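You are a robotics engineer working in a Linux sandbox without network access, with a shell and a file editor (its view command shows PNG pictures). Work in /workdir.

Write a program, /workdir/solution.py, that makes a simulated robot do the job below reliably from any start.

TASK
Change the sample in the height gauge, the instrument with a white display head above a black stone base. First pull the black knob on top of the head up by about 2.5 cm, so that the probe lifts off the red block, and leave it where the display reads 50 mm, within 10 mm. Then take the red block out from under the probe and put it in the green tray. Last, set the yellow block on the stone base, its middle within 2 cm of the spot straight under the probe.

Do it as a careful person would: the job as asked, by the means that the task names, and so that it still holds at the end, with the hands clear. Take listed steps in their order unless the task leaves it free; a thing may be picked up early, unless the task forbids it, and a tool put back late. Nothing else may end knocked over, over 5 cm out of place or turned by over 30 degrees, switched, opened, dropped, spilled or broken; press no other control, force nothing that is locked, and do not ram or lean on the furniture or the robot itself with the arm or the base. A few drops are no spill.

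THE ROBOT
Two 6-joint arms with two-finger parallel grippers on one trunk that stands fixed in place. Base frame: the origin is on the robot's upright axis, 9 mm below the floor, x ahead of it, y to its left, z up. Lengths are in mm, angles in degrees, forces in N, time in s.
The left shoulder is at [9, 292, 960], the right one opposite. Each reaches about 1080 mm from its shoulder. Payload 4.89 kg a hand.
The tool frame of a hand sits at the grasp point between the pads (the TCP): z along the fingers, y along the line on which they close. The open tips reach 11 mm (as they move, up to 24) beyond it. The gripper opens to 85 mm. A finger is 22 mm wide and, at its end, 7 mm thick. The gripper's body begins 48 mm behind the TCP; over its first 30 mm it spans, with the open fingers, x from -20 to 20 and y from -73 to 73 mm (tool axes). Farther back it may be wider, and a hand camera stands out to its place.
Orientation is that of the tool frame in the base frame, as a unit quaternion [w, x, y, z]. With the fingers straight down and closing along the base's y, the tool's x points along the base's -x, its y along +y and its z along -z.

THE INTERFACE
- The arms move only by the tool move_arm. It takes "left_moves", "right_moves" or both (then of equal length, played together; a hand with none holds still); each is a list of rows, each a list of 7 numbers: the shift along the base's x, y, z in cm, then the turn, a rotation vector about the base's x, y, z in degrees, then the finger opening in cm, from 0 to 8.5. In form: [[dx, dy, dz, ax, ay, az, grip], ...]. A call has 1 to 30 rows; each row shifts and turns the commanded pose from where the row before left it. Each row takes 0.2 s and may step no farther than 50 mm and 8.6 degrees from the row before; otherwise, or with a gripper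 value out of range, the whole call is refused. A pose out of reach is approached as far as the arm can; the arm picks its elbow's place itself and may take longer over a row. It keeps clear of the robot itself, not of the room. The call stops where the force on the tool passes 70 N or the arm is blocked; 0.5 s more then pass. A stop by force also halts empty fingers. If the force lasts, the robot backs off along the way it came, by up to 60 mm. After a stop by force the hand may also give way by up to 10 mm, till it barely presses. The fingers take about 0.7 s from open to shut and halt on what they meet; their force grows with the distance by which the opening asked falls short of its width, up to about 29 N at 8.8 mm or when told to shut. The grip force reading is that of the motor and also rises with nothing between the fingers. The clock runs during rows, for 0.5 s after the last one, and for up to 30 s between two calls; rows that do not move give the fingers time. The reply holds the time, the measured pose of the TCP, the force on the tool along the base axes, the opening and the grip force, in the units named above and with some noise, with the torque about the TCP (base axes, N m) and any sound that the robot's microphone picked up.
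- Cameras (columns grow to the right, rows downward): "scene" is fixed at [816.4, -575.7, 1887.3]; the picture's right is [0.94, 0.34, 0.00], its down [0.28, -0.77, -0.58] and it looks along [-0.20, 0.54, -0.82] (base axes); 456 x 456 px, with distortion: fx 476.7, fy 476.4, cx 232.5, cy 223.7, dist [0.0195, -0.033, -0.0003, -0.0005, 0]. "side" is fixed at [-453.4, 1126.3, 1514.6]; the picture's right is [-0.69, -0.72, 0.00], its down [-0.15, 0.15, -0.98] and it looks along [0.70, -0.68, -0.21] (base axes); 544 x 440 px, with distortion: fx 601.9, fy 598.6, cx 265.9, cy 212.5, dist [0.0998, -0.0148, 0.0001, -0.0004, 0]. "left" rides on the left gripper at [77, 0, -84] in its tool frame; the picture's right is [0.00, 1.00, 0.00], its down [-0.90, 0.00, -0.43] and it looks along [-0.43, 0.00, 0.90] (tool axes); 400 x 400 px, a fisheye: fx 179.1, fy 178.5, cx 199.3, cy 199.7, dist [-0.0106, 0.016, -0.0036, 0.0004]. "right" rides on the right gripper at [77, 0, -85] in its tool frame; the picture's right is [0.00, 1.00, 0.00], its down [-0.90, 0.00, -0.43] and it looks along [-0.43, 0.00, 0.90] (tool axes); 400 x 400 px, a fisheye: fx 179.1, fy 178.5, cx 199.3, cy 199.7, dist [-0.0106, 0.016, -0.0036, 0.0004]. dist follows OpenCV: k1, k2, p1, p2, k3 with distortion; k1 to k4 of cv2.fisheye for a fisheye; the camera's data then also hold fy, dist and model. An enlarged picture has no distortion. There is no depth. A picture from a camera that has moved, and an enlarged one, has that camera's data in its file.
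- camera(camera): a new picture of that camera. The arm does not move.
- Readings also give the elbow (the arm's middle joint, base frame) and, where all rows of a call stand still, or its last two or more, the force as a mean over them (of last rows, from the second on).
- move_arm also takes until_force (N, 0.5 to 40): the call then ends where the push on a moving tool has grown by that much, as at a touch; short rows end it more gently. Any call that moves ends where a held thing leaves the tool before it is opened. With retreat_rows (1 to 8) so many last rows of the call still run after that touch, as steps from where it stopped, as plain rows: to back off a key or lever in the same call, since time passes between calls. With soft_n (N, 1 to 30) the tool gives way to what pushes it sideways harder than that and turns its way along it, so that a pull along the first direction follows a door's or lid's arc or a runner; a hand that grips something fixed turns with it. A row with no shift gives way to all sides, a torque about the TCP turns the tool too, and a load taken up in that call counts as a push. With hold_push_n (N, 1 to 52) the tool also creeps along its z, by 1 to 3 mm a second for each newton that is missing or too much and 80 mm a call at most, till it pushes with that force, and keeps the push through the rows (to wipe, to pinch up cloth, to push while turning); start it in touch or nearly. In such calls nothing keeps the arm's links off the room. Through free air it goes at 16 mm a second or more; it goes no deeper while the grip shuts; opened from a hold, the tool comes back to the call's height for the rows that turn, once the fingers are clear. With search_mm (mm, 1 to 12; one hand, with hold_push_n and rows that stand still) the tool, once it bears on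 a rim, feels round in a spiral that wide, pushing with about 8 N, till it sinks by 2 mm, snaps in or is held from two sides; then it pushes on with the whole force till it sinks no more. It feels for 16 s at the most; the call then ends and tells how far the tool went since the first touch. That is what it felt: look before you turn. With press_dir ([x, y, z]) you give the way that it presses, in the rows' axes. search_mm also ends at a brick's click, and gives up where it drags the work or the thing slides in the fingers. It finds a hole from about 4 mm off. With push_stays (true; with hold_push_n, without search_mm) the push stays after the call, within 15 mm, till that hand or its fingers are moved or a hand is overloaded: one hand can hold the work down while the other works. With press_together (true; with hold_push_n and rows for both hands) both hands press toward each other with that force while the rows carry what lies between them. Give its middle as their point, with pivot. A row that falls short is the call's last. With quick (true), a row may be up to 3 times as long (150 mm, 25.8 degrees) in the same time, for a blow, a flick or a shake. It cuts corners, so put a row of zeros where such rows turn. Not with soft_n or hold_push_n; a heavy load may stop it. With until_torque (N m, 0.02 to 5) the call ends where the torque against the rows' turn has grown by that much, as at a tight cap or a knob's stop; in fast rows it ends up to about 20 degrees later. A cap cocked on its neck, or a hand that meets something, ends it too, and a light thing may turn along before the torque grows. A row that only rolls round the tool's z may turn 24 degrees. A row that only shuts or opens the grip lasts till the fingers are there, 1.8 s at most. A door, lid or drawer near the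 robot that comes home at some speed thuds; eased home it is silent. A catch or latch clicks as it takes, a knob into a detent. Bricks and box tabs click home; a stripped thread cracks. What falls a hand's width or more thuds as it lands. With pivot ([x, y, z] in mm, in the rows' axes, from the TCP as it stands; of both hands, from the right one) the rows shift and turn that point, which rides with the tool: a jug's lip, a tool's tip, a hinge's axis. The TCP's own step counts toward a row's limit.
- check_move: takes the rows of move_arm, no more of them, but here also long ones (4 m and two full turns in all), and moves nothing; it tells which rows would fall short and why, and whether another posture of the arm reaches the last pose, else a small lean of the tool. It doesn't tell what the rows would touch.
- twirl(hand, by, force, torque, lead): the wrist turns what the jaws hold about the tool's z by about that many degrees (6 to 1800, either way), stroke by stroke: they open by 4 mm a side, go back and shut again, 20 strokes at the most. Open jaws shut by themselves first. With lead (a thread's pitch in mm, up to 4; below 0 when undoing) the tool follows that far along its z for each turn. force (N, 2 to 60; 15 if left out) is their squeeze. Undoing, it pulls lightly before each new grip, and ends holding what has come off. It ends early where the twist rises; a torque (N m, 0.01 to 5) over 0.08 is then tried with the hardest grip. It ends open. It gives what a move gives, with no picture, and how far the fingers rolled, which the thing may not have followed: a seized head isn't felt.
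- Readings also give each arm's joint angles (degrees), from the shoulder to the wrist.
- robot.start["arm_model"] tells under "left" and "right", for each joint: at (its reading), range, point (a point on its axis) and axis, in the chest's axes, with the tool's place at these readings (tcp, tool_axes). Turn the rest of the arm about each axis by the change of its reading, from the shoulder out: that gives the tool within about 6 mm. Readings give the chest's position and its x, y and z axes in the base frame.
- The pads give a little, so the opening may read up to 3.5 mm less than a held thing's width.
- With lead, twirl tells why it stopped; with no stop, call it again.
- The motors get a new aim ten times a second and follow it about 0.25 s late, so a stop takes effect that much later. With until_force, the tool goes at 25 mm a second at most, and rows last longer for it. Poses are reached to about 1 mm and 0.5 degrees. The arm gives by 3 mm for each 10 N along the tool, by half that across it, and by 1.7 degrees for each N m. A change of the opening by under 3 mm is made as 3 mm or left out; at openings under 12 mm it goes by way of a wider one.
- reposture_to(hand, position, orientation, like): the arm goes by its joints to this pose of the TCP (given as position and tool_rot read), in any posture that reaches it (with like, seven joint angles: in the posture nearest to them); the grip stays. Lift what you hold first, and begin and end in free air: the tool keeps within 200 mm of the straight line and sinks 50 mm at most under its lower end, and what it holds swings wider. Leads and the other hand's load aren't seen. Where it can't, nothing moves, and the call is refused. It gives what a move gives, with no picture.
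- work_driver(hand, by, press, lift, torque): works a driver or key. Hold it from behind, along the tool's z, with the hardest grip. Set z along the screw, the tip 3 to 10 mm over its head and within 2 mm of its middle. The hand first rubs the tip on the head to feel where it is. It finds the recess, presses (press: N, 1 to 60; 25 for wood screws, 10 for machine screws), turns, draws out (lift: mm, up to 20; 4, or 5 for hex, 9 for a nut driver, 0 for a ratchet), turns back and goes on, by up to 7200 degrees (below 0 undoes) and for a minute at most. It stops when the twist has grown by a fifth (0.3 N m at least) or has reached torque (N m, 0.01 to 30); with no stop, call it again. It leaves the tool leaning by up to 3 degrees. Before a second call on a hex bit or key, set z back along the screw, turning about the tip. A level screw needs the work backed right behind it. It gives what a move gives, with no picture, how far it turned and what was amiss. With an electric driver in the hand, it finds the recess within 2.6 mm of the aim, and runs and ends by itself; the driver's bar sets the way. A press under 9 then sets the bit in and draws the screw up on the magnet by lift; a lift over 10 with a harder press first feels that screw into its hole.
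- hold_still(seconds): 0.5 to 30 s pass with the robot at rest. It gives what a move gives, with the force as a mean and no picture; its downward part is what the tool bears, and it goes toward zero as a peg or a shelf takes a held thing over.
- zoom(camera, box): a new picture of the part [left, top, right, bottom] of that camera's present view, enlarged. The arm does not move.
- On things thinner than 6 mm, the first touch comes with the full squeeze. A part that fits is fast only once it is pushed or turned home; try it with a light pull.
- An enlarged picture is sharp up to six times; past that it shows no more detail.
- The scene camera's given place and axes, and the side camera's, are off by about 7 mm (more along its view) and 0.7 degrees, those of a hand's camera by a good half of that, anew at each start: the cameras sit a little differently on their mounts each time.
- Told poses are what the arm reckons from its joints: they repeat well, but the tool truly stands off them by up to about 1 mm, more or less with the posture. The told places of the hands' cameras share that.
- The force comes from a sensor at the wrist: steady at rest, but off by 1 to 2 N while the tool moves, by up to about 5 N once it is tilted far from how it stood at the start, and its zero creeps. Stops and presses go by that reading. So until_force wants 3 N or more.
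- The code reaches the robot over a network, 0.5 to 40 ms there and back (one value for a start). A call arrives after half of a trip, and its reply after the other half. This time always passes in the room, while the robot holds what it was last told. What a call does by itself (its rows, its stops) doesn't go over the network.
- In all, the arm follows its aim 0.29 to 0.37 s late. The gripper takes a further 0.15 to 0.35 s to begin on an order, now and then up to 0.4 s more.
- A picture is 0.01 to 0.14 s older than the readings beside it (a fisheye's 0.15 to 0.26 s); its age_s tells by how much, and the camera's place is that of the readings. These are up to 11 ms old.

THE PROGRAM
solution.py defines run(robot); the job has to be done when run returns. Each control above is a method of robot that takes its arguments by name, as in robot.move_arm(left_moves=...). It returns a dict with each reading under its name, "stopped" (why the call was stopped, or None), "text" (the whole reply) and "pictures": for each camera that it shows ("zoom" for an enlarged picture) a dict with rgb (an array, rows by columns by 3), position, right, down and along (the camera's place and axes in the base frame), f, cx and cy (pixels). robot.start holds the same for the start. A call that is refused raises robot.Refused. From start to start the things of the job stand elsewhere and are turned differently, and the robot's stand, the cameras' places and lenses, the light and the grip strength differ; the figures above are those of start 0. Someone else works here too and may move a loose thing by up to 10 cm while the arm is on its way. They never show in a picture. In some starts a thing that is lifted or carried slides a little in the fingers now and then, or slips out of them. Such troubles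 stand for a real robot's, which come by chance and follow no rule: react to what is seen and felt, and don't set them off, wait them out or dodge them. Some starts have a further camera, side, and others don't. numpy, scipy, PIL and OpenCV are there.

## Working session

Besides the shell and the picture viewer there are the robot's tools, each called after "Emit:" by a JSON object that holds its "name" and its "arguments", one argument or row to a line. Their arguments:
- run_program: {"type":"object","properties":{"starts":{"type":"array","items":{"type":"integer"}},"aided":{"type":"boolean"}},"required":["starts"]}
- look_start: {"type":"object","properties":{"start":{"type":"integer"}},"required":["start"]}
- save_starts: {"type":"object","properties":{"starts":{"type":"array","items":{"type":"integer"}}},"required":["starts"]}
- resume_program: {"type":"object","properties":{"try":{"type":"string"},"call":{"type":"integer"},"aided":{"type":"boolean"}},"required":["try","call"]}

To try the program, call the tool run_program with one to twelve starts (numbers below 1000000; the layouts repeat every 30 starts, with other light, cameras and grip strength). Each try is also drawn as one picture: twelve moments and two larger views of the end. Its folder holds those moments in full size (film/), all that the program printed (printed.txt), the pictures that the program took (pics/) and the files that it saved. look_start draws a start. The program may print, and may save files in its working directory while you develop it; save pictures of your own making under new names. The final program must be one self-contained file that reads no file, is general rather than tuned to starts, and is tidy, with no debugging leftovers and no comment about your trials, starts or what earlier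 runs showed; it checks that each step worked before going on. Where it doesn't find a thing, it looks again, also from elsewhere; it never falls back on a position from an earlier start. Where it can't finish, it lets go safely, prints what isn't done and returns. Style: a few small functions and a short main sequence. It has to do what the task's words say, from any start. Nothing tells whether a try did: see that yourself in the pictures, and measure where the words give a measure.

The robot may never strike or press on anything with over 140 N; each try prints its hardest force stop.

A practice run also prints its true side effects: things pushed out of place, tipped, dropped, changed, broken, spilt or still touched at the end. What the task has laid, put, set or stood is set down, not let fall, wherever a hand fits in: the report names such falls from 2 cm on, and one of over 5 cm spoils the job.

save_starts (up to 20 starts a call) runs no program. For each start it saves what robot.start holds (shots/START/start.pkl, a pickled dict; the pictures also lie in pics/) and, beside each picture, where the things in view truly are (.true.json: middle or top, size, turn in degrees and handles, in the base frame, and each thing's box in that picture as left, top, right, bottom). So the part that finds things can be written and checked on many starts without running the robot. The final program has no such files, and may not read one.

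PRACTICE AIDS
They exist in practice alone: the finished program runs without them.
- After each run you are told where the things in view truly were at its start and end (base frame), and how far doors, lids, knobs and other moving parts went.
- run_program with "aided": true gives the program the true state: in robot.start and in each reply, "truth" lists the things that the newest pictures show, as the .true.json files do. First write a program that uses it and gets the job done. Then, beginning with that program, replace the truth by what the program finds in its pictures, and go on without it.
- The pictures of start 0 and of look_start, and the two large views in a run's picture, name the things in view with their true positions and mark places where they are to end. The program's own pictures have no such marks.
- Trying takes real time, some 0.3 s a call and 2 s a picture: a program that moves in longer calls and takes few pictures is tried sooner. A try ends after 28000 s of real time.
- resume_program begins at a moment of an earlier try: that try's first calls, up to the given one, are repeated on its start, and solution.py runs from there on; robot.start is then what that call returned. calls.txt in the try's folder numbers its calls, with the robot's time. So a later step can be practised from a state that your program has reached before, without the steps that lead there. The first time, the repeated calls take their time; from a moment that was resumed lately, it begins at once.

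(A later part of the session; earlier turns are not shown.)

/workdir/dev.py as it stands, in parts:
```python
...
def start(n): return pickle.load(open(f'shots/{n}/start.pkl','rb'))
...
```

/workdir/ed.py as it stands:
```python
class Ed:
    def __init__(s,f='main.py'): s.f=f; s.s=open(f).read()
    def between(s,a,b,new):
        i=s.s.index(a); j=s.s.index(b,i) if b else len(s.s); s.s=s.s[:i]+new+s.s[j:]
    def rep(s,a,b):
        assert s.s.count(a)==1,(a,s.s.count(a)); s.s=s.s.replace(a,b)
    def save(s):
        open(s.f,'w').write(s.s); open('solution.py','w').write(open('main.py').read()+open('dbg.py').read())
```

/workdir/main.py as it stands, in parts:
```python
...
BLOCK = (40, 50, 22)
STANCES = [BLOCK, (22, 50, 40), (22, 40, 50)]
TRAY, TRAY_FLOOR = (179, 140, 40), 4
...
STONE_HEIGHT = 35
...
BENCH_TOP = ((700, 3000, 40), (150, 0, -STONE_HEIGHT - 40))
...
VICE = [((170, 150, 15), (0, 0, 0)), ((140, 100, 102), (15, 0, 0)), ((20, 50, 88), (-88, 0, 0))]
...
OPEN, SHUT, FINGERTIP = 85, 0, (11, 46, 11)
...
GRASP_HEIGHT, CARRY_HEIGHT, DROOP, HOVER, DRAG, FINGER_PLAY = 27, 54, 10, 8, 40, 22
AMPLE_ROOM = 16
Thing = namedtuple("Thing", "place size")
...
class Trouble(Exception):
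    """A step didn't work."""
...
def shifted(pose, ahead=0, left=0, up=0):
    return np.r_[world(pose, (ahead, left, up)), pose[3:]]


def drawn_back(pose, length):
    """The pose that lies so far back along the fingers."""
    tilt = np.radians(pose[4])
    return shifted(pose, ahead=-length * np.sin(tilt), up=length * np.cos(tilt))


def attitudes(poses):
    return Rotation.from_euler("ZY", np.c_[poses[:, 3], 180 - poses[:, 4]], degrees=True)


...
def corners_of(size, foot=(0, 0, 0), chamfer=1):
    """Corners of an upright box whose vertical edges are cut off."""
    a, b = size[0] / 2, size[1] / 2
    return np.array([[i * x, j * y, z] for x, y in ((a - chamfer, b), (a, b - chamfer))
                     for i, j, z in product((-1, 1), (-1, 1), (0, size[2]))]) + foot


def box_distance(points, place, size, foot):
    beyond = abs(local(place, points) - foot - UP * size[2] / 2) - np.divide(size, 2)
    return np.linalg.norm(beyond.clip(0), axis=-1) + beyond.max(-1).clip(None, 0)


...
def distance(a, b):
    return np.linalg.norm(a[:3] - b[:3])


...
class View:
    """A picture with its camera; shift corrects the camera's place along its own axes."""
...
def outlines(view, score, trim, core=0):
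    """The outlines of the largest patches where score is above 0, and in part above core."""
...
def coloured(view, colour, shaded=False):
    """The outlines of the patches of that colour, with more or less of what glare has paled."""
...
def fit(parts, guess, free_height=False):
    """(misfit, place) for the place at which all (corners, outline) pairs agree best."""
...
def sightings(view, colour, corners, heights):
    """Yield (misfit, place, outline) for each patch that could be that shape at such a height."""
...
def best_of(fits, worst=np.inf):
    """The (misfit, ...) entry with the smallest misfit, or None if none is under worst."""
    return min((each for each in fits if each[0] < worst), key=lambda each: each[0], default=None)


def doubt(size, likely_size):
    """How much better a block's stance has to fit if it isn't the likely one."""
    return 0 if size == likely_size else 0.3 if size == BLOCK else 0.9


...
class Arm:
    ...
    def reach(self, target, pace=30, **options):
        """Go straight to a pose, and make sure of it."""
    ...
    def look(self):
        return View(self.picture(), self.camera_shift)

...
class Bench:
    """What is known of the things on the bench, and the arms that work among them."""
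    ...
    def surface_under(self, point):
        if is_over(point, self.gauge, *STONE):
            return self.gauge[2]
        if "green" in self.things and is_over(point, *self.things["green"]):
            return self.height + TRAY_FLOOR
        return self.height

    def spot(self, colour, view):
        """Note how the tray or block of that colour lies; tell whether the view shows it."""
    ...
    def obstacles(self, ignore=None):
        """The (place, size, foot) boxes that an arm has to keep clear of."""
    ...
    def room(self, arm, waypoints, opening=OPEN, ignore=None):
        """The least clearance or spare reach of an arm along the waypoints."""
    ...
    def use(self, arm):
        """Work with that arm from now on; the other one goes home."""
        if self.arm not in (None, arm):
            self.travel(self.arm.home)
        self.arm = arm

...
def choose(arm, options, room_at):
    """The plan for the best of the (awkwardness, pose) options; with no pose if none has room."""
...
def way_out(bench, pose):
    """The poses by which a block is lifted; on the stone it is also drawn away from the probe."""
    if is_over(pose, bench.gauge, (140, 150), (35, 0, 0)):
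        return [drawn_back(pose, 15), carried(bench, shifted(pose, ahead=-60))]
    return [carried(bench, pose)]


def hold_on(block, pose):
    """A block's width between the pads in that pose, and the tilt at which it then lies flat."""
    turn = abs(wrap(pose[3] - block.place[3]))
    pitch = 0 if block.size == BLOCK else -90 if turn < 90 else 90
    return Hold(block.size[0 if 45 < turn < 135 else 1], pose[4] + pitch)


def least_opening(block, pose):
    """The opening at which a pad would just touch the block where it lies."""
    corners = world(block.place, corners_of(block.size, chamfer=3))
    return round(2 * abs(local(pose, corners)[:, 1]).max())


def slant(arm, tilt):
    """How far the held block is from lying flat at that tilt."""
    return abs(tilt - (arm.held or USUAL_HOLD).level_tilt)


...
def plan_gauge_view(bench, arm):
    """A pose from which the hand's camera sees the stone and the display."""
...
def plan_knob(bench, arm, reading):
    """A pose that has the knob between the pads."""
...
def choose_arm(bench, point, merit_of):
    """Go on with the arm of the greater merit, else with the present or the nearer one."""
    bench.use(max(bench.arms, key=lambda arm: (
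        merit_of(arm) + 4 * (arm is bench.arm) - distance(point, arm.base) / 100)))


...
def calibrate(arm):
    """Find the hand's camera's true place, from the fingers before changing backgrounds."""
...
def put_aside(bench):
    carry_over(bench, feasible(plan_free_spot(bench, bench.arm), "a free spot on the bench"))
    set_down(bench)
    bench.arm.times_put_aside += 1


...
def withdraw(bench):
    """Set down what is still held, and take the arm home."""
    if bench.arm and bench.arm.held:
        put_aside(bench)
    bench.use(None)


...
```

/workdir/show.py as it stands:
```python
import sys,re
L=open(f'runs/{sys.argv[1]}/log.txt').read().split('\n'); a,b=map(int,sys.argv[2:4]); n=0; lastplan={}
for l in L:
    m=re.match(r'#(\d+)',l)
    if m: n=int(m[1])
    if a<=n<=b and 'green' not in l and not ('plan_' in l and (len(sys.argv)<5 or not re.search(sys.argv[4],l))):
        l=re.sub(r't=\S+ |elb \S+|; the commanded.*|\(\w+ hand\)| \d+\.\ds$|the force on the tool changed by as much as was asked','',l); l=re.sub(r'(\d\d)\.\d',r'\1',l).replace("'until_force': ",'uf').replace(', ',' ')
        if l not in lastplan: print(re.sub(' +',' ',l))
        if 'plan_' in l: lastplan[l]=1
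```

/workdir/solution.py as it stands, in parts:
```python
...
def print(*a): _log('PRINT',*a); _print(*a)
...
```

```bash
cd /workdir && cat > /tmp/e.py <<'EOF'
from ed import Ed
e=Ed()
e.rep('''    return [seen for level in levels for seen in outlines(view, strength - level, trim, core - level)]
''','''    return [seen for level in levels
            for seen in outlines(view, strength - level, trim, core - level)]
''')
e.rep('''    corners = np.concatenate([corners_of(*box) for box in VICE])
''','''    corners, bench = np.concatenate([corners_of(*box) for box in VICE]), gauge[2] - STONE_HEIGHT
''')
e.rep('''corners, [gauge[2] - STONE_HEIGHT])], 7)''','''corners, [bench])], 7)''')
e.rep('''np.add(robot.start["arm_model"][side]["point"][0], robot.start["chest position"])''','''np.add(self.reply["arm_model"][side]["point"][0], self.reply["chest position"])''')
e.rep('''    @property
    def pose(self):
        _, y, z = Rotation.from_quat(np.roll(self.reply[self.side + "_tool_rot"], -1)).apply(np.eye(3))
''','''    @property
    def attitude(self):
        return Rotation.from_quat([np.roll(self.reply[self.side + "_tool_rot"], -1)])

    @property
    def pose(self):
        _, y, z = self.attitude.apply(np.eye(3))
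''')
e.rep('''        now = Rotation.from_quat([np.roll(self.reply[self.side + "_tool_rot"], -1)])
        turns = Rotation.concatenate([now, attitudes(poses)])
''','''        turns = Rotation.concatenate([self.attitude, attitudes(poses)])
''')
e.rep('that fill the hand, the wrist and the forearm.','that fill the hand, wrist and forearm.')
e.rep('''        return View(self.robot.zoom(camera=self.side, box=box)["pictures"]["zoom"], self.camera_shift)
''','''        reply = self.robot.zoom(camera=self.side, box=box)
        return View(reply["pictures"]["zoom"], self.camera_shift)
''')
e.between('''        sizes, chamfer, heights = [TRAY]''','''        _, seen = best_of(found, 4)''','''        sizes, chamfer, heights = [TRAY], 10, [self.height]
        if colour != "green":
            sizes, chamfer = STANCES, 4
            heights += [self.height + TRAY_FLOOR, self.gauge[2]]
        noted, found = self.things.get(colour), []
        for size in sizes:
            corners = corners_of(size, chamfer=chamfer)
            for misfit, place, _ in sightings(view, colour, corners, heights):
                floating = size != TRAY and place[2] != self.surface_under(place)
                misfit += 3 * floating + doubt(size, noted.size if noted else sizes[0])
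                if distance(place, self.gauge) < 750:
                    found.append((misfit, Thing(place, size)))
''')
e.rep('''        opening = least_opening(block, pose) + FINGER_PLAY
        return min(''','''        opening, width = least_opening(block, pose) + FINGER_PLAY, hold_on(block, pose).width
        return min(''')
e.rep('''*way_out(bench, pose)], hold_on(block, pose).width, colour))''','''*way_out(bench, pose)], width, colour))''')
e.rep('''        return awkwardness, pose
    outward''','''        return awkwardness, pose

    def room_at(pose):
        way = [shifted(pose, -60, 0, 15), shifted(pose, up=HOVER), pose, shifted(pose, -DRAG)]
        return bench.room(arm, way, OPEN, colour)
    outward''')
e.rep('''    return choose(arm, options, lambda pose: bench.room(
        arm, [shifted(pose, -60, 0, 15), shifted(pose, up=HOVER), pose, shifted(pose, -DRAG)], OPEN, colour))
''','''    return choose(arm, options, room_at)
''')
e.rep('''        topples = slant(arm, tilt) > 52
        return spot[0] + abs(turn) / 40 + slant(arm, tilt) / 2 + 15 * hindrances + 30 * topples, pose
''','''        unsteadiness = slant(arm, tilt) / 2 + 30 * (slant(arm, tilt) > TOPPLING_SLANT)
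        return spot[0] + abs(turn) / 40 + unsteadiness + 15 * hindrances, pose
''')
e.rep('AMPLE_ROOM = 16\n','AMPLE_ROOM, TOPPLING_SLANT = 16, 52\n')
e.rep('''    gaps = np.min([box_distance(points, *box) for box in bench.obstacles() if box[1:] != BENCH_TOP], axis=0)
    spots = [(max(distance(point, each.base) for each in bench.arms) / 20 - min(gap, 90) / 2, point)
''','''    boxes = [box for box in bench.obstacles() if box[1:] != BENCH_TOP]
    gaps = np.min([box_distance(points, *box) for box in boxes], axis=0)
    spots = [(max(distance(point, each.base) for each in bench.arms) / 20 - min(gap, 90) / 2, point)
''')
e.rep('''    """A pose in which the held block rests under the probe."""
''','''    """A pose in which the held block rests under the probe."""
    def room_at(pose):
        way = [shifted(pose, up=HOVER), pose, drawn_back(pose, 75)]
        return bench.room(arm, way, BLOCK[1] + FINGER_PLAY, "yellow")
''')
e.rep('''    return choose(arm, options, lambda pose: bench.room(
        arm, [shifted(pose, up=HOVER), pose, drawn_back(pose, 75)], BLOCK[1] + FINGER_PLAY, "yellow"))
''','''    return choose(arm, options, room_at)
''')
e.between('''    for seen, size, turn in product(coloured(''','''    best = best_of(found, 3)''','''    patches = [seen for seen in coloured(bench.arm.look(), colour, shaded=True)
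               if 0.07 < seen.extents.mean() < 0.6]
    for seen, size, turn in product(patches, STANCES, (0, 90)):
        misfit, place = fit([(corners_of(size, chamfer=4), seen)], noted.place + (0, 0, 0, turn))
        moved = distance(place, noted.place)
        if moved < 150:
            found.append((misfit + doubt(size, noted.size) + (moved > 14) / 2, Thing(place, size)))
''')
e.rep('''    arm.reach(max(ends, key=lambda end: min(AMPLE_ROOM, bench.room(arm, [(arm.pose + end) / 2, end]))),
              until_force=10)
''','''    rooms = [min(AMPLE_ROOM, bench.room(arm, [(arm.pose + end) / 2, end])) for end in ends]
    arm.reach(ends[np.argmax(rooms)], until_force=10)
''')
e.rep('''    choose_arm(bench, bench.gauge,
               lambda arm: plan_gauge_view(bench, arm).merit + plan_knob(bench, arm, BLOCK[2]).merit)
''','''    choose_arm(bench, bench.gauge, lambda arm: (
        plan_gauge_view(bench, arm).merit + plan_knob(bench, arm, BLOCK[2]).merit))
''')
e.save()
EOF
PYTHONPATH=. python3 /tmp/e.py && awk 'length>100{print NR": "$0}' main.py; python3 -c "import main"; wc -l main.py; sed -n '/^# -* the job/,$p' main.py | head -30; python3 show.py 038_start122 100 130 | head -40
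```

```text
1139 main.py
# ---------------------------------------------------------------- the job
# Each step looks first. It returns True if its aim is met, and else works toward it.

def survey(bench):
    """finding the gauge and what stands round it"""
    scene, *views = look_round(bench)
    beside = world(bench.gauge, (0, -450, 0))
    nearer = min(bench.arms, key=lambda arm: distance(arm.home, beside))
    views.append(overview(bench, nearer, bearing(beside - nearer.home[:3])))
    choose_arm(bench, bench.gauge, lambda arm: (
        plan_gauge_view(bench, arm).merit + plan_knob(bench, arm, BLOCK[2]).merit))
    inspect_gauge(bench)
    bench.vice = find_vice(views, bench.gauge)
    if bench.vice is None:
        bench.vice = find_vice([scene], bench.gauge)
    bench.first_places = [locate(bench, colour).place for colour in ("green", "red", "yellow")]
    return True


def raise_probe(bench):
    """raising the probe to 50 mm"""
    reading = inspect_gauge(bench)
    if abs(reading - WANTED_READING) < 5:
        return True
    arm, pose = bench.arm, feasible(plan_knob(bench, bench.arm, reading), "the knob")
    arm.set_grip(OPEN)
    bench.travel(drawn_back(pose, 70))
    if not arm.move(pose, until_force=8):
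        arm.set_grip(SHUT, soft_n=3)
    if abs(arm.opening - KNOB_WIDTH) < 7:
#100 left 7r [911 418 923] F [-2.4 -2.6 -1.2] o 40 
 ~ mark [917 409 907] -53 [896 918]
#101 left 10r [1008 581 926] F [-1.5 -2.8 -0.9] o 40 
 ~ mark [1018 572 911] -41 [897 925]
#102 left 3r {uf8} [1055 542 913] F [-1.3 -2.7 -1.1] o 40 
 ~ mark [1065 534 899] -40 [885 913]
#103 left 1r {uf6} [1055 542 914] F [-1.5 -2.4 -1.6] o 40 
 ~ mark [1064 534 900] -40 [886 913]
#104 left 16r {uf4} [1054 542 905] F [-1.0 -3.1 -0.3] o 40 stopped in row 13 : 
 ~ mark [1064 534 891] -40 [877 904]
#105 left 7r [1054 542 905] F [-1.0 -3.2 -1.1] o 62 
 ~ mark [1064 534 888] -40 [877 899]
#106 left 3r {uf10} [1012 578 948] F [-1.8 -2.6 -1.0] o 62 
#107 left 5r [972 578 1106] F [-0.2 -1.9 -1.5] o 62 
#109 camera left
 spot yellow True [1062 535 877. 47] (40 50 22) ERR [-1.3 1.9 0. -2.5]
#110 left 1r [973 578 1107] F [0.0 -2.3 -0.8] o 62 
#112 camera left
#113 zoom left
 read_display 49
 gauge [1063 535 876 -40] ERR [-1.8 2.3 -0.1 0.6] reading 49 49
#115 camera left
 spot red True [970 84 845 -56] (40 50 22) ERR [ 3.1 -3.9 -0.1 23]
#117 camera left
 spot yellow True [1062 535 876 48. ] (40 50 22) ERR [-1.2 1.7 -0.1 -2. ]
PRINT The sample is changed.
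#118 left 19r [361 428 1308] F [0.1 0.4 0.0] o 62 
```

```bash
cd /workdir && cat > /tmp/e.py <<'EOF'
from ed import Ed
e=Ed()
e.between('def persist(bench, step):',None,'''def withdraw(bench):
    """setting down what is still held, and taking the arm home"""
    if bench.arm and bench.arm.held:
        put_aside(bench)
    bench.use(None)
    return True


def persist(bench, step):
    """Repeat a step, also after trouble, till it finds that its aim is met."""
    for _ in range(20):
        try:
            if step(bench):
                return
        except Trouble as trouble:
            print("Trying again:", trouble)
    raise Trouble(f"{step.__doc__} didn't work after many attempts")


def run(robot):
    bench = Bench(robot)
    job = [raise_probe, red_into_tray, yellow_under_probe]
    left_to_do = job
    try:
        for arm in bench.arms:
            calibrate(arm)
        persist(bench, survey)
        for step in job + job:  # the second round makes sure that everything still holds
            left_to_do = job[job.index(step):]
            persist(bench, step)
        print("The sample is changed.")
    except (Trouble, robot.Refused) as trouble:
        print(f"Not done: {'; '.join(step.__doc__ for step in left_to_do)} ({trouble})")
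    try:
        persist(bench, withdraw)
    except (Trouble, robot.Refused) as trouble:
        print("The hand isn't clear of the work:", trouble)
''')
e.save()
EOF
PYTHONPATH=. python3 /tmp/e.py && cp main.py solution.py && python3 -c "import solution" && grep -n -E "truth|open\(|pickle" solution.py; cp main.py main_v7.bak; wc -l solution.py
```

```text
1140 solution.py
```

Emit:
{"name": "run_program", "arguments": {
  "starts": [1020,1021,1022,1023,1024,1025,1026,1027,1028,1029]
}}

```text
start 1020: the program ran to its end; ended at 174 s after 116 calls; force stops 0; side effects: none; picture: runs/039_start1020/film.png
truly, at the start (base frame, mm): height gauge probe middle [878.0, 172.0, 1068.0], slid to 46.4 (shut 0.0, open 70.0); test block middle [878.0, 172.0, 900.0], turned -89.0 degrees; finished parts tray middle [1012.0, -81.0, 874.0], turned -9.0 degrees; marked drilling block middle [807.0, 32.0, 865.0], turned 30.0 degrees; height gauge anvil top [878.0, 172.0, 889.0], turned -89.0 degrees
truly, at the end (base frame, mm): height gauge probe middle [878.0, 172.0, 1094.0], slid to 20.2 (shut 0.0, open 70.0); test block middle [1012.0, -75.0, 869.0], turned -25.0 degrees; finished parts tray middle [1012.0, -81.0, 874.0], turned -9.0 degrees; marked drilling block middle [878.0, 173.0, 900.0], turned 1.0 degrees; height gauge anvil top [878.0, 172.0, 889.0], turned -89.0 degrees
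truly, parts that move: height gauge probe slides from 0 (shut) to 70 (open) mm: 46.4 at the start, 20.1 to 46.5 on the way, 20.2 at the end; height gauge zero button slides from 0 (shut) to 3 (open) mm: -0 at the start, -0 to -0 on the way, -0 at the end; test bars drawer slides from 0 (shut) to 340 (open) mm: 0 at the start, 0 to 0 on the way, 0 at the end; bend tester lever turns from 0 (shut) to 70 (open) degrees: -0 at the start, -0 to -0 on the way, -0 at the end; bench vice jaw slides from 0 (shut) to 45 (open) mm: 0 at the start, 0 to 0 on the way, 0 at the end; nozzles drawer slides from 0 (shut) to 340 (open) mm: 0 at the start, 0 to 0 on the way, 0 at the end; bench vice handle turns from 0 (shut) to 360 (open) degrees: 0 at the start, 0 to 0 on the way, 0 at the end
The sample is changed.

start 1021: the program ran to its end; ended at 181 s after 121 calls; force stops 0; side effects: none; picture: runs/039_start1021/film.png
truly, at the start (base frame, mm): height gauge probe middle [741.0, 240.0, 1066.0], slid to 46.4 (shut 0.0, open 70.0); test block middle [741.0, 240.0, 898.0], turned -84.0 degrees; finished parts tray middle [730.0, -71.0, 872.0], turned 3.0 degrees; marked drilling block middle [643.0, 42.0, 863.0], turned 113.0 degrees; height gauge anvil top [741.0, 240.0, 887.0], turned -84.0 degrees
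truly, at the end (base frame, mm): height gauge probe middle [741.0, 240.0, 1092.0], slid to 20.1 (shut 0.0, open 70.0); test block middle [731.0, -92.0, 867.0], turned -157.0 degrees; finished parts tray middle [730.0, -71.0, 872.0], turned 3.0 degrees; marked drilling block middle [741.0, 239.0, 898.0], turned -173.0 degrees; height gauge anvil top [741.0, 240.0, 887.0], turned -84.0 degrees
truly, parts that move: height gauge probe slides from 0 (shut) to 70 (open) mm: 46.4 at the start, 20.1 to 46.5 on the way, 20.1 at the end; height gauge zero button slides from 0 (shut) to 3 (open) mm: -0 at the start, -0 to -0 on the way, -0 at the end; bend tester lever turns from 0 (shut) to 70 (open) degrees: -0 at the start, -0 to -0 on the way, -0 at the end; test bars drawer slides from 0 (shut) to 340 (open) mm: 0 at the start, 0 to 0 on the way, 0 at the end; bend tester zero button slides from 0 (shut) to 3 (open) mm: -0 at the start, -0 to -0 on the way, -0 at the end; bench vice jaw slides from 0 (shut) to 45 (open) mm: 0 at the start, 0 to 0 on the way, 0 at the end; bench vice handle turns from 0 (shut) to 360 (open) degrees: 0 at the start, 0 to 0 on the way, 0 at the end; nozzles drawer slides from 0 (shut) to 340 (open) mm: 0 at the start, 0 to 0 on the way, 0 at the end
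The sample is changed.

start 1022: the program ran to its end; ended at 207 s after 135 calls; force stops 0; side effects: none; picture: runs/039_start1022/film.png
truly, at the start (base frame, mm): height gauge probe middle [1065.0, 533.0, 1069.0], slid to 46.4 (shut 0.0, open 70.0); test block middle [1065.0, 533.0, 902.0], turned -131.0 degrees; finished parts tray middle [967.0, 106.0, 876.0], turned 0.0 degrees; marked drilling block middle [918.0, 408.0, 867.0], turned -52.0 degrees; height gauge anvil top [1065.0, 533.0, 891.0], turned -131.0 degrees
truly, at the end (base frame, mm): height gauge probe middle [1065.0, 533.0, 1095.0], slid to 20.9 (shut 0.0, open 70.0); test block middle [967.0, 86.0, 871.0], turned -170.0 degrees; finished parts tray middle [967.0, 106.0, 876.0], turned 0.0 degrees; marked drilling block middle [1064.0, 532.0, 902.0], turned -40.0 degrees; height gauge anvil top [1065.0, 533.0, 891.0], turned -131.0 degrees
truly, parts that move: height gauge probe slides from 0 (shut) to 70 (open) mm: 46.4 at the start, 20.8 to 46.9 on the way, 20.9 at the end; bench vice jaw slides from 0 (shut) to 45 (open) mm: 0 at the start, 0 to 0 on the way, 0 at the end; bench vice handle turns from 0 (shut) to 360 (open) degrees: 0 at the start, 0 to 0 on the way, 0 at the end; height gauge zero button slides from 0 (shut) to 3 (open) mm: -0 at the start, -0 to -0 on the way, -0 at the end; test bars drawer slides from 0 (shut) to 340 (open) mm: 0 at the start, 0 to 0 on the way, 0 at the end; nozzles drawer slides from 0 (shut) to 340 (open) mm: 0 at the start, 0 to 0 on the way, 0 at the end
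Trying again: the block slipped out of the fingers
The sample is changed.

start 1023: the program ran to its end; ended at 180 s after 115 calls; force stops 0; side effects: none; picture: runs/039_start1023/film.png
truly, at the start (base frame, mm): height gauge probe middle [844.0, 42.0, 1067.0], slid to 46.4 (shut 0.0, open 70.0); test block middle [844.0, 42.0, 899.0], turned -93.0 degrees; finished parts tray middle [960.0, -276.0, 873.0], turned 152.0 degrees; marked drilling block middle [759.0, -170.0, 864.0], turned 179.0 degrees; height gauge anvil top [844.0, 42.0, 888.0], turned -93.0 degrees
truly, at the end (base frame, mm): height gauge probe middle [844.0, 42.0, 1093.0], slid to 20.7 (shut 0.0, open 70.0); test block middle [971.0, -258.0, 868.0], turned -20.0 degrees; finished parts tray middle [960.0, -276.0, 873.0], turned 152.0 degrees; marked drilling block middle [842.0, 41.0, 899.0], turned 177.0 degrees; height gauge anvil top [844.0, 42.0, 888.0], turned -93.0 degrees
truly, parts that move: height gauge probe slides from 0 (shut) to 70 (open) mm: 46.4 at the start, 20.6 to 46.7 on the way, 20.7 at the end; test bars drawer slides from 0 (shut) to 340 (open) mm: 0 at the start, 0 to 0 on the way, 0 at the end; height gauge zero button slides from 0 (shut) to 3 (open) mm: -0 at the start, -0 to -0 on the way, -0 at the end; bend tester lever turns from 0 (shut) to 70 (open) degrees: -0 at the start, -0 to -0 on the way, -0 at the end; bench vice jaw slides from 0 (shut) to 45 (open) mm: 0 at the start, 0 to 0 on the way, 0 at the end; bench vice handle turns from 0 (shut) to 360 (open) degrees: 0 at the start, 0 to 0 on the way, 0 at the end; nozzles drawer slides from 0 (shut) to 340 (open) mm: 0 at the start, 0 to 0 on the way, 0 at the end
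The sample is changed.

start 1024: the program ran to its end; ended at 198 s after 128 calls; force stops 0; side effects: none; picture: runs/039_start1024/film.png
truly, at the start (base frame, mm): height gauge probe middle [733.0, 290.0, 1073.0], slid to 46.4 (shut 0.0, open 70.0); test block middle [733.0, 290.0, 905.0], turned -87.0 degrees; finished parts tray middle [1020.0, -18.0, 879.0], turned 127.0 degrees; marked drilling block middle [644.0, 5.0, 870.0], turned 59.0 degrees; height gauge anvil top [733.0, 290.0, 894.0], turned -87.0 degrees
truly, at the end (base frame, mm): height gauge probe middle [733.0, 290.0, 1098.0], slid to 20.9 (shut 0.0, open 70.0); test block middle [1013.0, -23.0, 874.0], turned -52.0 degrees; finished parts tray middle [1020.0, -18.0, 879.0], turned 127.0 degrees; marked drilling block middle [733.0, 290.0, 905.0], turned 94.0 degrees; height gauge anvil top [733.0, 290.0, 894.0], turned -87.0 degrees
truly, parts that move: height gauge probe slides from 0 (shut) to 70 (open) mm: 46.4 at the start, 20.8 to 46.5 on the way, 20.9 at the end; height gauge zero button slides from 0 (shut) to 3 (open) mm: -0 at the start, -0 to -0 on the way, -0 at the end; bend tester lever turns from 0 (shut) to 70 (open) degrees: -0 at the start, -0 to -0 on the way, -0 at the end; bend tester zero button slides from 0 (shut) to 3 (open) mm: -0 at the start, -0 to -0 on the way, -0 at the end; test bars drawer slides from 0 (shut) to 340 (open) mm: 0 at the start, 0 to 0 on the way, 0 at the end; bend tester ram slides from 0 (shut) to 50 (open) mm: -0 at the start, -0 to -0 on the way, -0 at the end; bench vice jaw slides from 0 (shut) to 45 (open) mm: 0 at the start, 0 to 0 on the way, 0 at the end; nozzles drawer slides from 0 (shut) to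 340 (open) mm: 0 at the start, 0 to 0 on the way, 0 at the end
Trying again: the yellow block doesn't lie as it seemed to
The sample is changed.

start 1025: the program ran to its end; ended at 171 s after 115 calls; force stops 0; side effects: none; picture: runs/039_start1025/film.png
truly, at the start (base frame, mm): height gauge probe middle [878.0, 96.0, 1061.0], slid to 46.4 (shut 0.0, open 70.0); test block middle [878.0, 96.0, 893.0], turned -91.0 degrees; finished parts tray middle [907.0, -213.0, 867.0], turned 137.0 degrees; marked drilling block middle [732.0, -84.0, 858.0], turned 34.0 degrees; height gauge anvil top [878.0, 96.0, 882.0], turned -91.0 degrees
truly, at the end (base frame, mm): height gauge probe middle [878.0, 96.0, 1087.0], slid to 19.9 (shut 0.0, open 70.0); test block middle [912.0, -208.0, 862.0], turned -46.0 degrees; finished parts tray middle [907.0, -213.0, 867.0], turned 137.0 degrees; marked drilling block middle [878.0, 95.0, 893.0], turned 0.0 degrees; height gauge anvil top [878.0, 96.0, 882.0], turned -91.0 degrees
truly, parts that move: height gauge probe slides from 0 (shut) to 70 (open) mm: 46.4 at the start, 19.8 to 46.4 on the way, 19.9 at the end; height gauge zero button slides from 0 (shut) to 3 (open) mm: -0 at the start, -0 to -0 on the way, -0 at the end; test bars drawer slides from 0 (shut) to 340 (open) mm: 0 at the start, 0 to 0 on the way, 0 at the end; bend tester lever turns from 0 (shut) to 70 (open) degrees: -0 at the start, -0 to -0 on the way, -0 at the end; bench vice jaw slides from 0 (shut) to 45 (open) mm: 0 at the start, 0 to 0 on the way, 0 at the end; nozzles drawer slides from 0 (shut) to 340 (open) mm: 0 at the start, 0 to 0 on the way, 0 at the end; bench vice handle turns from 0 (shut)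 to 360 (open) degrees: 0 at the start, 0 to 0 on the way, 0 at the end
The sample is changed.

start 1026: the program ran to its end; ended at 177 s after 117 calls; force stops 0; side effects: none; picture: runs/039_start1026/film.png
truly, at the start (base frame, mm): height gauge probe middle [844.0, -251.0, 1061.0], slid to 46.4 (shut 0.0, open 70.0); test block middle [844.0, -251.0, 893.0], turned -133.0 degrees; finished parts tray middle [910.0, -587.0, 867.0], turned -131.0 degrees; marked drilling block middle [636.0, -311.0, 858.0], turned 51.0 degrees; height gauge anvil top [844.0, -251.0, 882.0], turned -133.0 degrees; bench vice handle middle [360.0, -524.0, 892.0], turned to 0.0 degrees (shut 0.0, open 360.0); bench vice jaw middle [472.0, -628.0, 928.0], slid to 0.0 (shut 0.0, open 45.0)
truly, at the end (base frame, mm): height gauge probe middle [844.0, -251.0, 1087.0], slid to 20.0 (shut 0.0, open 70.0); test block middle [925.0, -601.0, 862.0], turned -131.0 degrees; finished parts tray middle [910.0, -587.0, 867.0], turned -131.0 degrees; marked drilling block middle [844.0, -252.0, 893.0], turned 47.0 degrees; height gauge anvil top [844.0, -251.0, 882.0], turned -133.0 degrees; bench vice handle middle [360.0, -524.0, 892.0], turned to 0.0 degrees (shut 0.0, open 360.0); bench vice jaw middle [472.0, -628.0, 928.0], slid to 0.0 (shut 0.0, open 45.0)
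truly, parts that move: height gauge probe slides from 0 (shut) to 70 (open) mm: 46.4 at the start, 19.9 to 46.5 on the way, 20 at the end; bench vice handle turns from 0 (shut) to 360 (open) degrees: 0 at the start, 0 to 0 on the way, 0 at the end; bench vice jaw slides from 0 (shut) to 45 (open) mm: 0 at the start, 0 to 0 on the way, 0 at the end; height gauge zero button slides from 0 (shut) to 3 (open) mm: -0 at the start, -0 to -0 on the way, -0 at the end; test bars drawer slides from 0 (shut) to 340 (open) mm: 0 at the start, 0 to 0 on the way, 0 at the end; bend tester lever turns from 0 (shut) to 70 (open) degrees: -0 at the start, -0 to -0 on the way, -0 at the end; nozzles drawer slides from 0 (shut) to 340 (open) mm: 0 at the start, 0 to 0 on the way, 0 at the end
The sample is changed.

start 1027: the program ran to its end; ended at 208 s after 139 calls; force stops 0; side effects: none; picture: runs/039_start1027/film.png
truly, at the start (base frame, mm): height gauge probe middle [549.0, 747.0, 1057.0], slid to 46.4 (shut 0.0, open 70.0); test block middle [549.0, 747.0, 890.0], turned -48.0 degrees; finished parts tray middle [945.0, 644.0, 864.0], turned -17.0 degrees; marked drilling block middle [641.0, 505.0, 855.0], turned 79.0 degrees; height gauge anvil top [549.0, 747.0, 879.0], turned -48.0 degrees
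truly, at the end (base frame, mm): height gauge probe middle [549.0, 747.0, 1083.0], slid to 20.8 (shut 0.0, open 70.0); test block middle [951.0, 662.0, 859.0], turned -15.0 degrees; finished parts tray middle [945.0, 644.0, 864.0], turned -17.0 degrees; marked drilling block middle [550.0, 748.0, 890.0], turned 133.0 degrees; height gauge anvil top [549.0, 747.0, 879.0], turned -48.0 degrees
truly, parts that move: height gauge probe slides from 0 (shut) to 70 (open) mm: 46.4 at the start, 20.7 to 46.4 on the way, 20.8 at the end; height gauge zero button slides from 0 (shut) to 3 (open) mm: -0 at the start, -0 to -0 on the way, -0 at the end; bend tester lever turns from 0 (shut) to 70 (open) degrees: -0 at the start, -0 to -0 on the way, -0 at the end; test bars drawer slides from 0 (shut) to 340 (open) mm: 0 at the start, 0 to 0 on the way, 0 at the end; bend tester zero button slides from 0 (shut) to 3 (open) mm: -0 at the start, -0 to -0 on the way, -0 at the end; bend tester ram slides from 0 (shut) to 50 (open) mm: -0 at the start, -0 to -0 on the way, -0 at the end; bench vice jaw slides from 0 (shut) to 45 (open) mm: 0 at the start, 0 to 0 on the way, 0 at the end; nozzles drawer slides from 0 (shut) to 340 (open) mm: 0 at the start, 0 to 0 on the way, 0 at the end
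Trying again: the block slipped out of the fingers
The sample is changed.

start 1028: the program ran to its end; ended at 196 s after 136 calls; force stops 0; side effects: none; picture: runs/039_start1028/film.png
truly, at the start (base frame, mm): height gauge probe middle [1025.0, -310.0, 1060.0], slid to 46.4 (shut 0.0, open 70.0); test block middle [1025.0, -310.0, 893.0], turned -134.0 degrees; finished parts tray middle [997.0, -618.0, 867.0], turned -138.0 degrees; marked drilling block middle [785.0, -412.0, 858.0], turned -66.0 degrees; height gauge anvil top [1025.0, -310.0, 882.0], turned -134.0 degrees
truly, at the end (base frame, mm): height gauge probe middle [1025.0, -310.0, 1087.0], slid to 19.9 (shut 0.0, open 70.0); test block middle [1014.0, -635.0, 862.0], turned -133.0 degrees; finished parts tray middle [997.0, -618.0, 867.0], turned -138.0 degrees; marked drilling block middle [1023.0, -310.0, 893.0], turned -44.0 degrees; height gauge anvil top [1025.0, -310.0, 882.0], turned -134.0 degrees
truly, parts that move: height gauge probe slides from 0 (shut) to 70 (open) mm: 46.4 at the start, 19.8 to 46.7 on the way, 19.9 at the end; height gauge zero button slides from 0 (shut) to 3 (open) mm: -0 at the start, -0 to -0 on the way, -0 at the end; test bars drawer slides from 0 (shut) to 340 (open) mm: 0 at the start, 0 to 0 on the way, 0 at the end; bend tester lever turns from 0 (shut) to 70 (open) degrees: -0 at the start, -0 to -0 on the way, -0 at the end; bend tester zero button slides from 0 (shut) to 3 (open) mm: -0 at the start, -0 to -0 on the way, -0 at the end; bench vice jaw slides from 0 (shut) to 45 (open) mm: 0 at the start, 0 to 0 on the way, 0 at the end; nozzles drawer slides from 0 (shut) to 340 (open) mm: 0 at the start,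 0 to 0 on the way, 0 at the end; bench vice handle turns from 0 (shut) to 360 (open) degrees: 0 at the start, 0 to 0 on the way, 0 at the end
Trying again: the block slipped out of the fingers
The sample is changed.

start 1029: the program ran to its end; ended at 229 s after 147 calls; force stops 0; side effects: none; picture: runs/039_start1029/film.png
truly, at the start (base frame, mm): height gauge probe middle [789.0, 211.0, 1067.0], slid to 46.4 (shut 0.0, open 70.0); test block middle [789.0, 211.0, 899.0], turned -84.0 degrees; finished parts tray middle [1052.0, -82.0, 873.0], turned 81.0 degrees; marked drilling block middle [700.0, 75.0, 864.0], turned 138.0 degrees; height gauge anvil top [789.0, 211.0, 888.0], turned -84.0 degrees
truly, at the end (base frame, mm): height gauge probe middle [789.0, 211.0, 1093.0], slid to 20.0 (shut 0.0, open 70.0); test block middle [1070.0, -82.0, 868.0], turned -81.0 degrees; finished parts tray middle [1052.0, -82.0, 873.0], turned 81.0 degrees; marked drilling block middle [787.0, 210.0, 899.0], turned 96.0 degrees; height gauge anvil top [789.0, 211.0, 888.0], turned -84.0 degrees
truly, parts that move: height gauge probe slides from 0 (shut) to 70 (open) mm: 46.4 at the start, 19.8 to 46.6 on the way, 20 at the end; bend tester lever turns from 0 (shut) to 70 (open) degrees: -0 at the start, -0 to -0 on the way, -0 at the end; bend tester zero button slides from 0 (shut) to 3 (open) mm: -0 at the start, -0 to -0 on the way, -0 at the end; test bars drawer slides from 0 (shut) to 340 (open) mm: 0 at the start, 0 to 0 on the way, 0 at the end; bend tester ram slides from 0 (shut) to 50 (open) mm: -0 at the start, -0 to -0 on the way, -0 at the end; height gauge zero button slides from 0 (shut) to 3 (open) mm: -0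 at the start, -0 to -0 on the way, -0 at the end; bench vice jaw slides from 0 (shut) to 45 (open) mm: 0 at the start, 0 to 0 on the way, 0 at the end; bench vice handle turns from 0 (shut) to 360 (open) degrees: 0 at the start, 0 to 0 on the way, 0 at the end
Trying again: the red block doesn't lie as it seemed to
The sample is changed.
```

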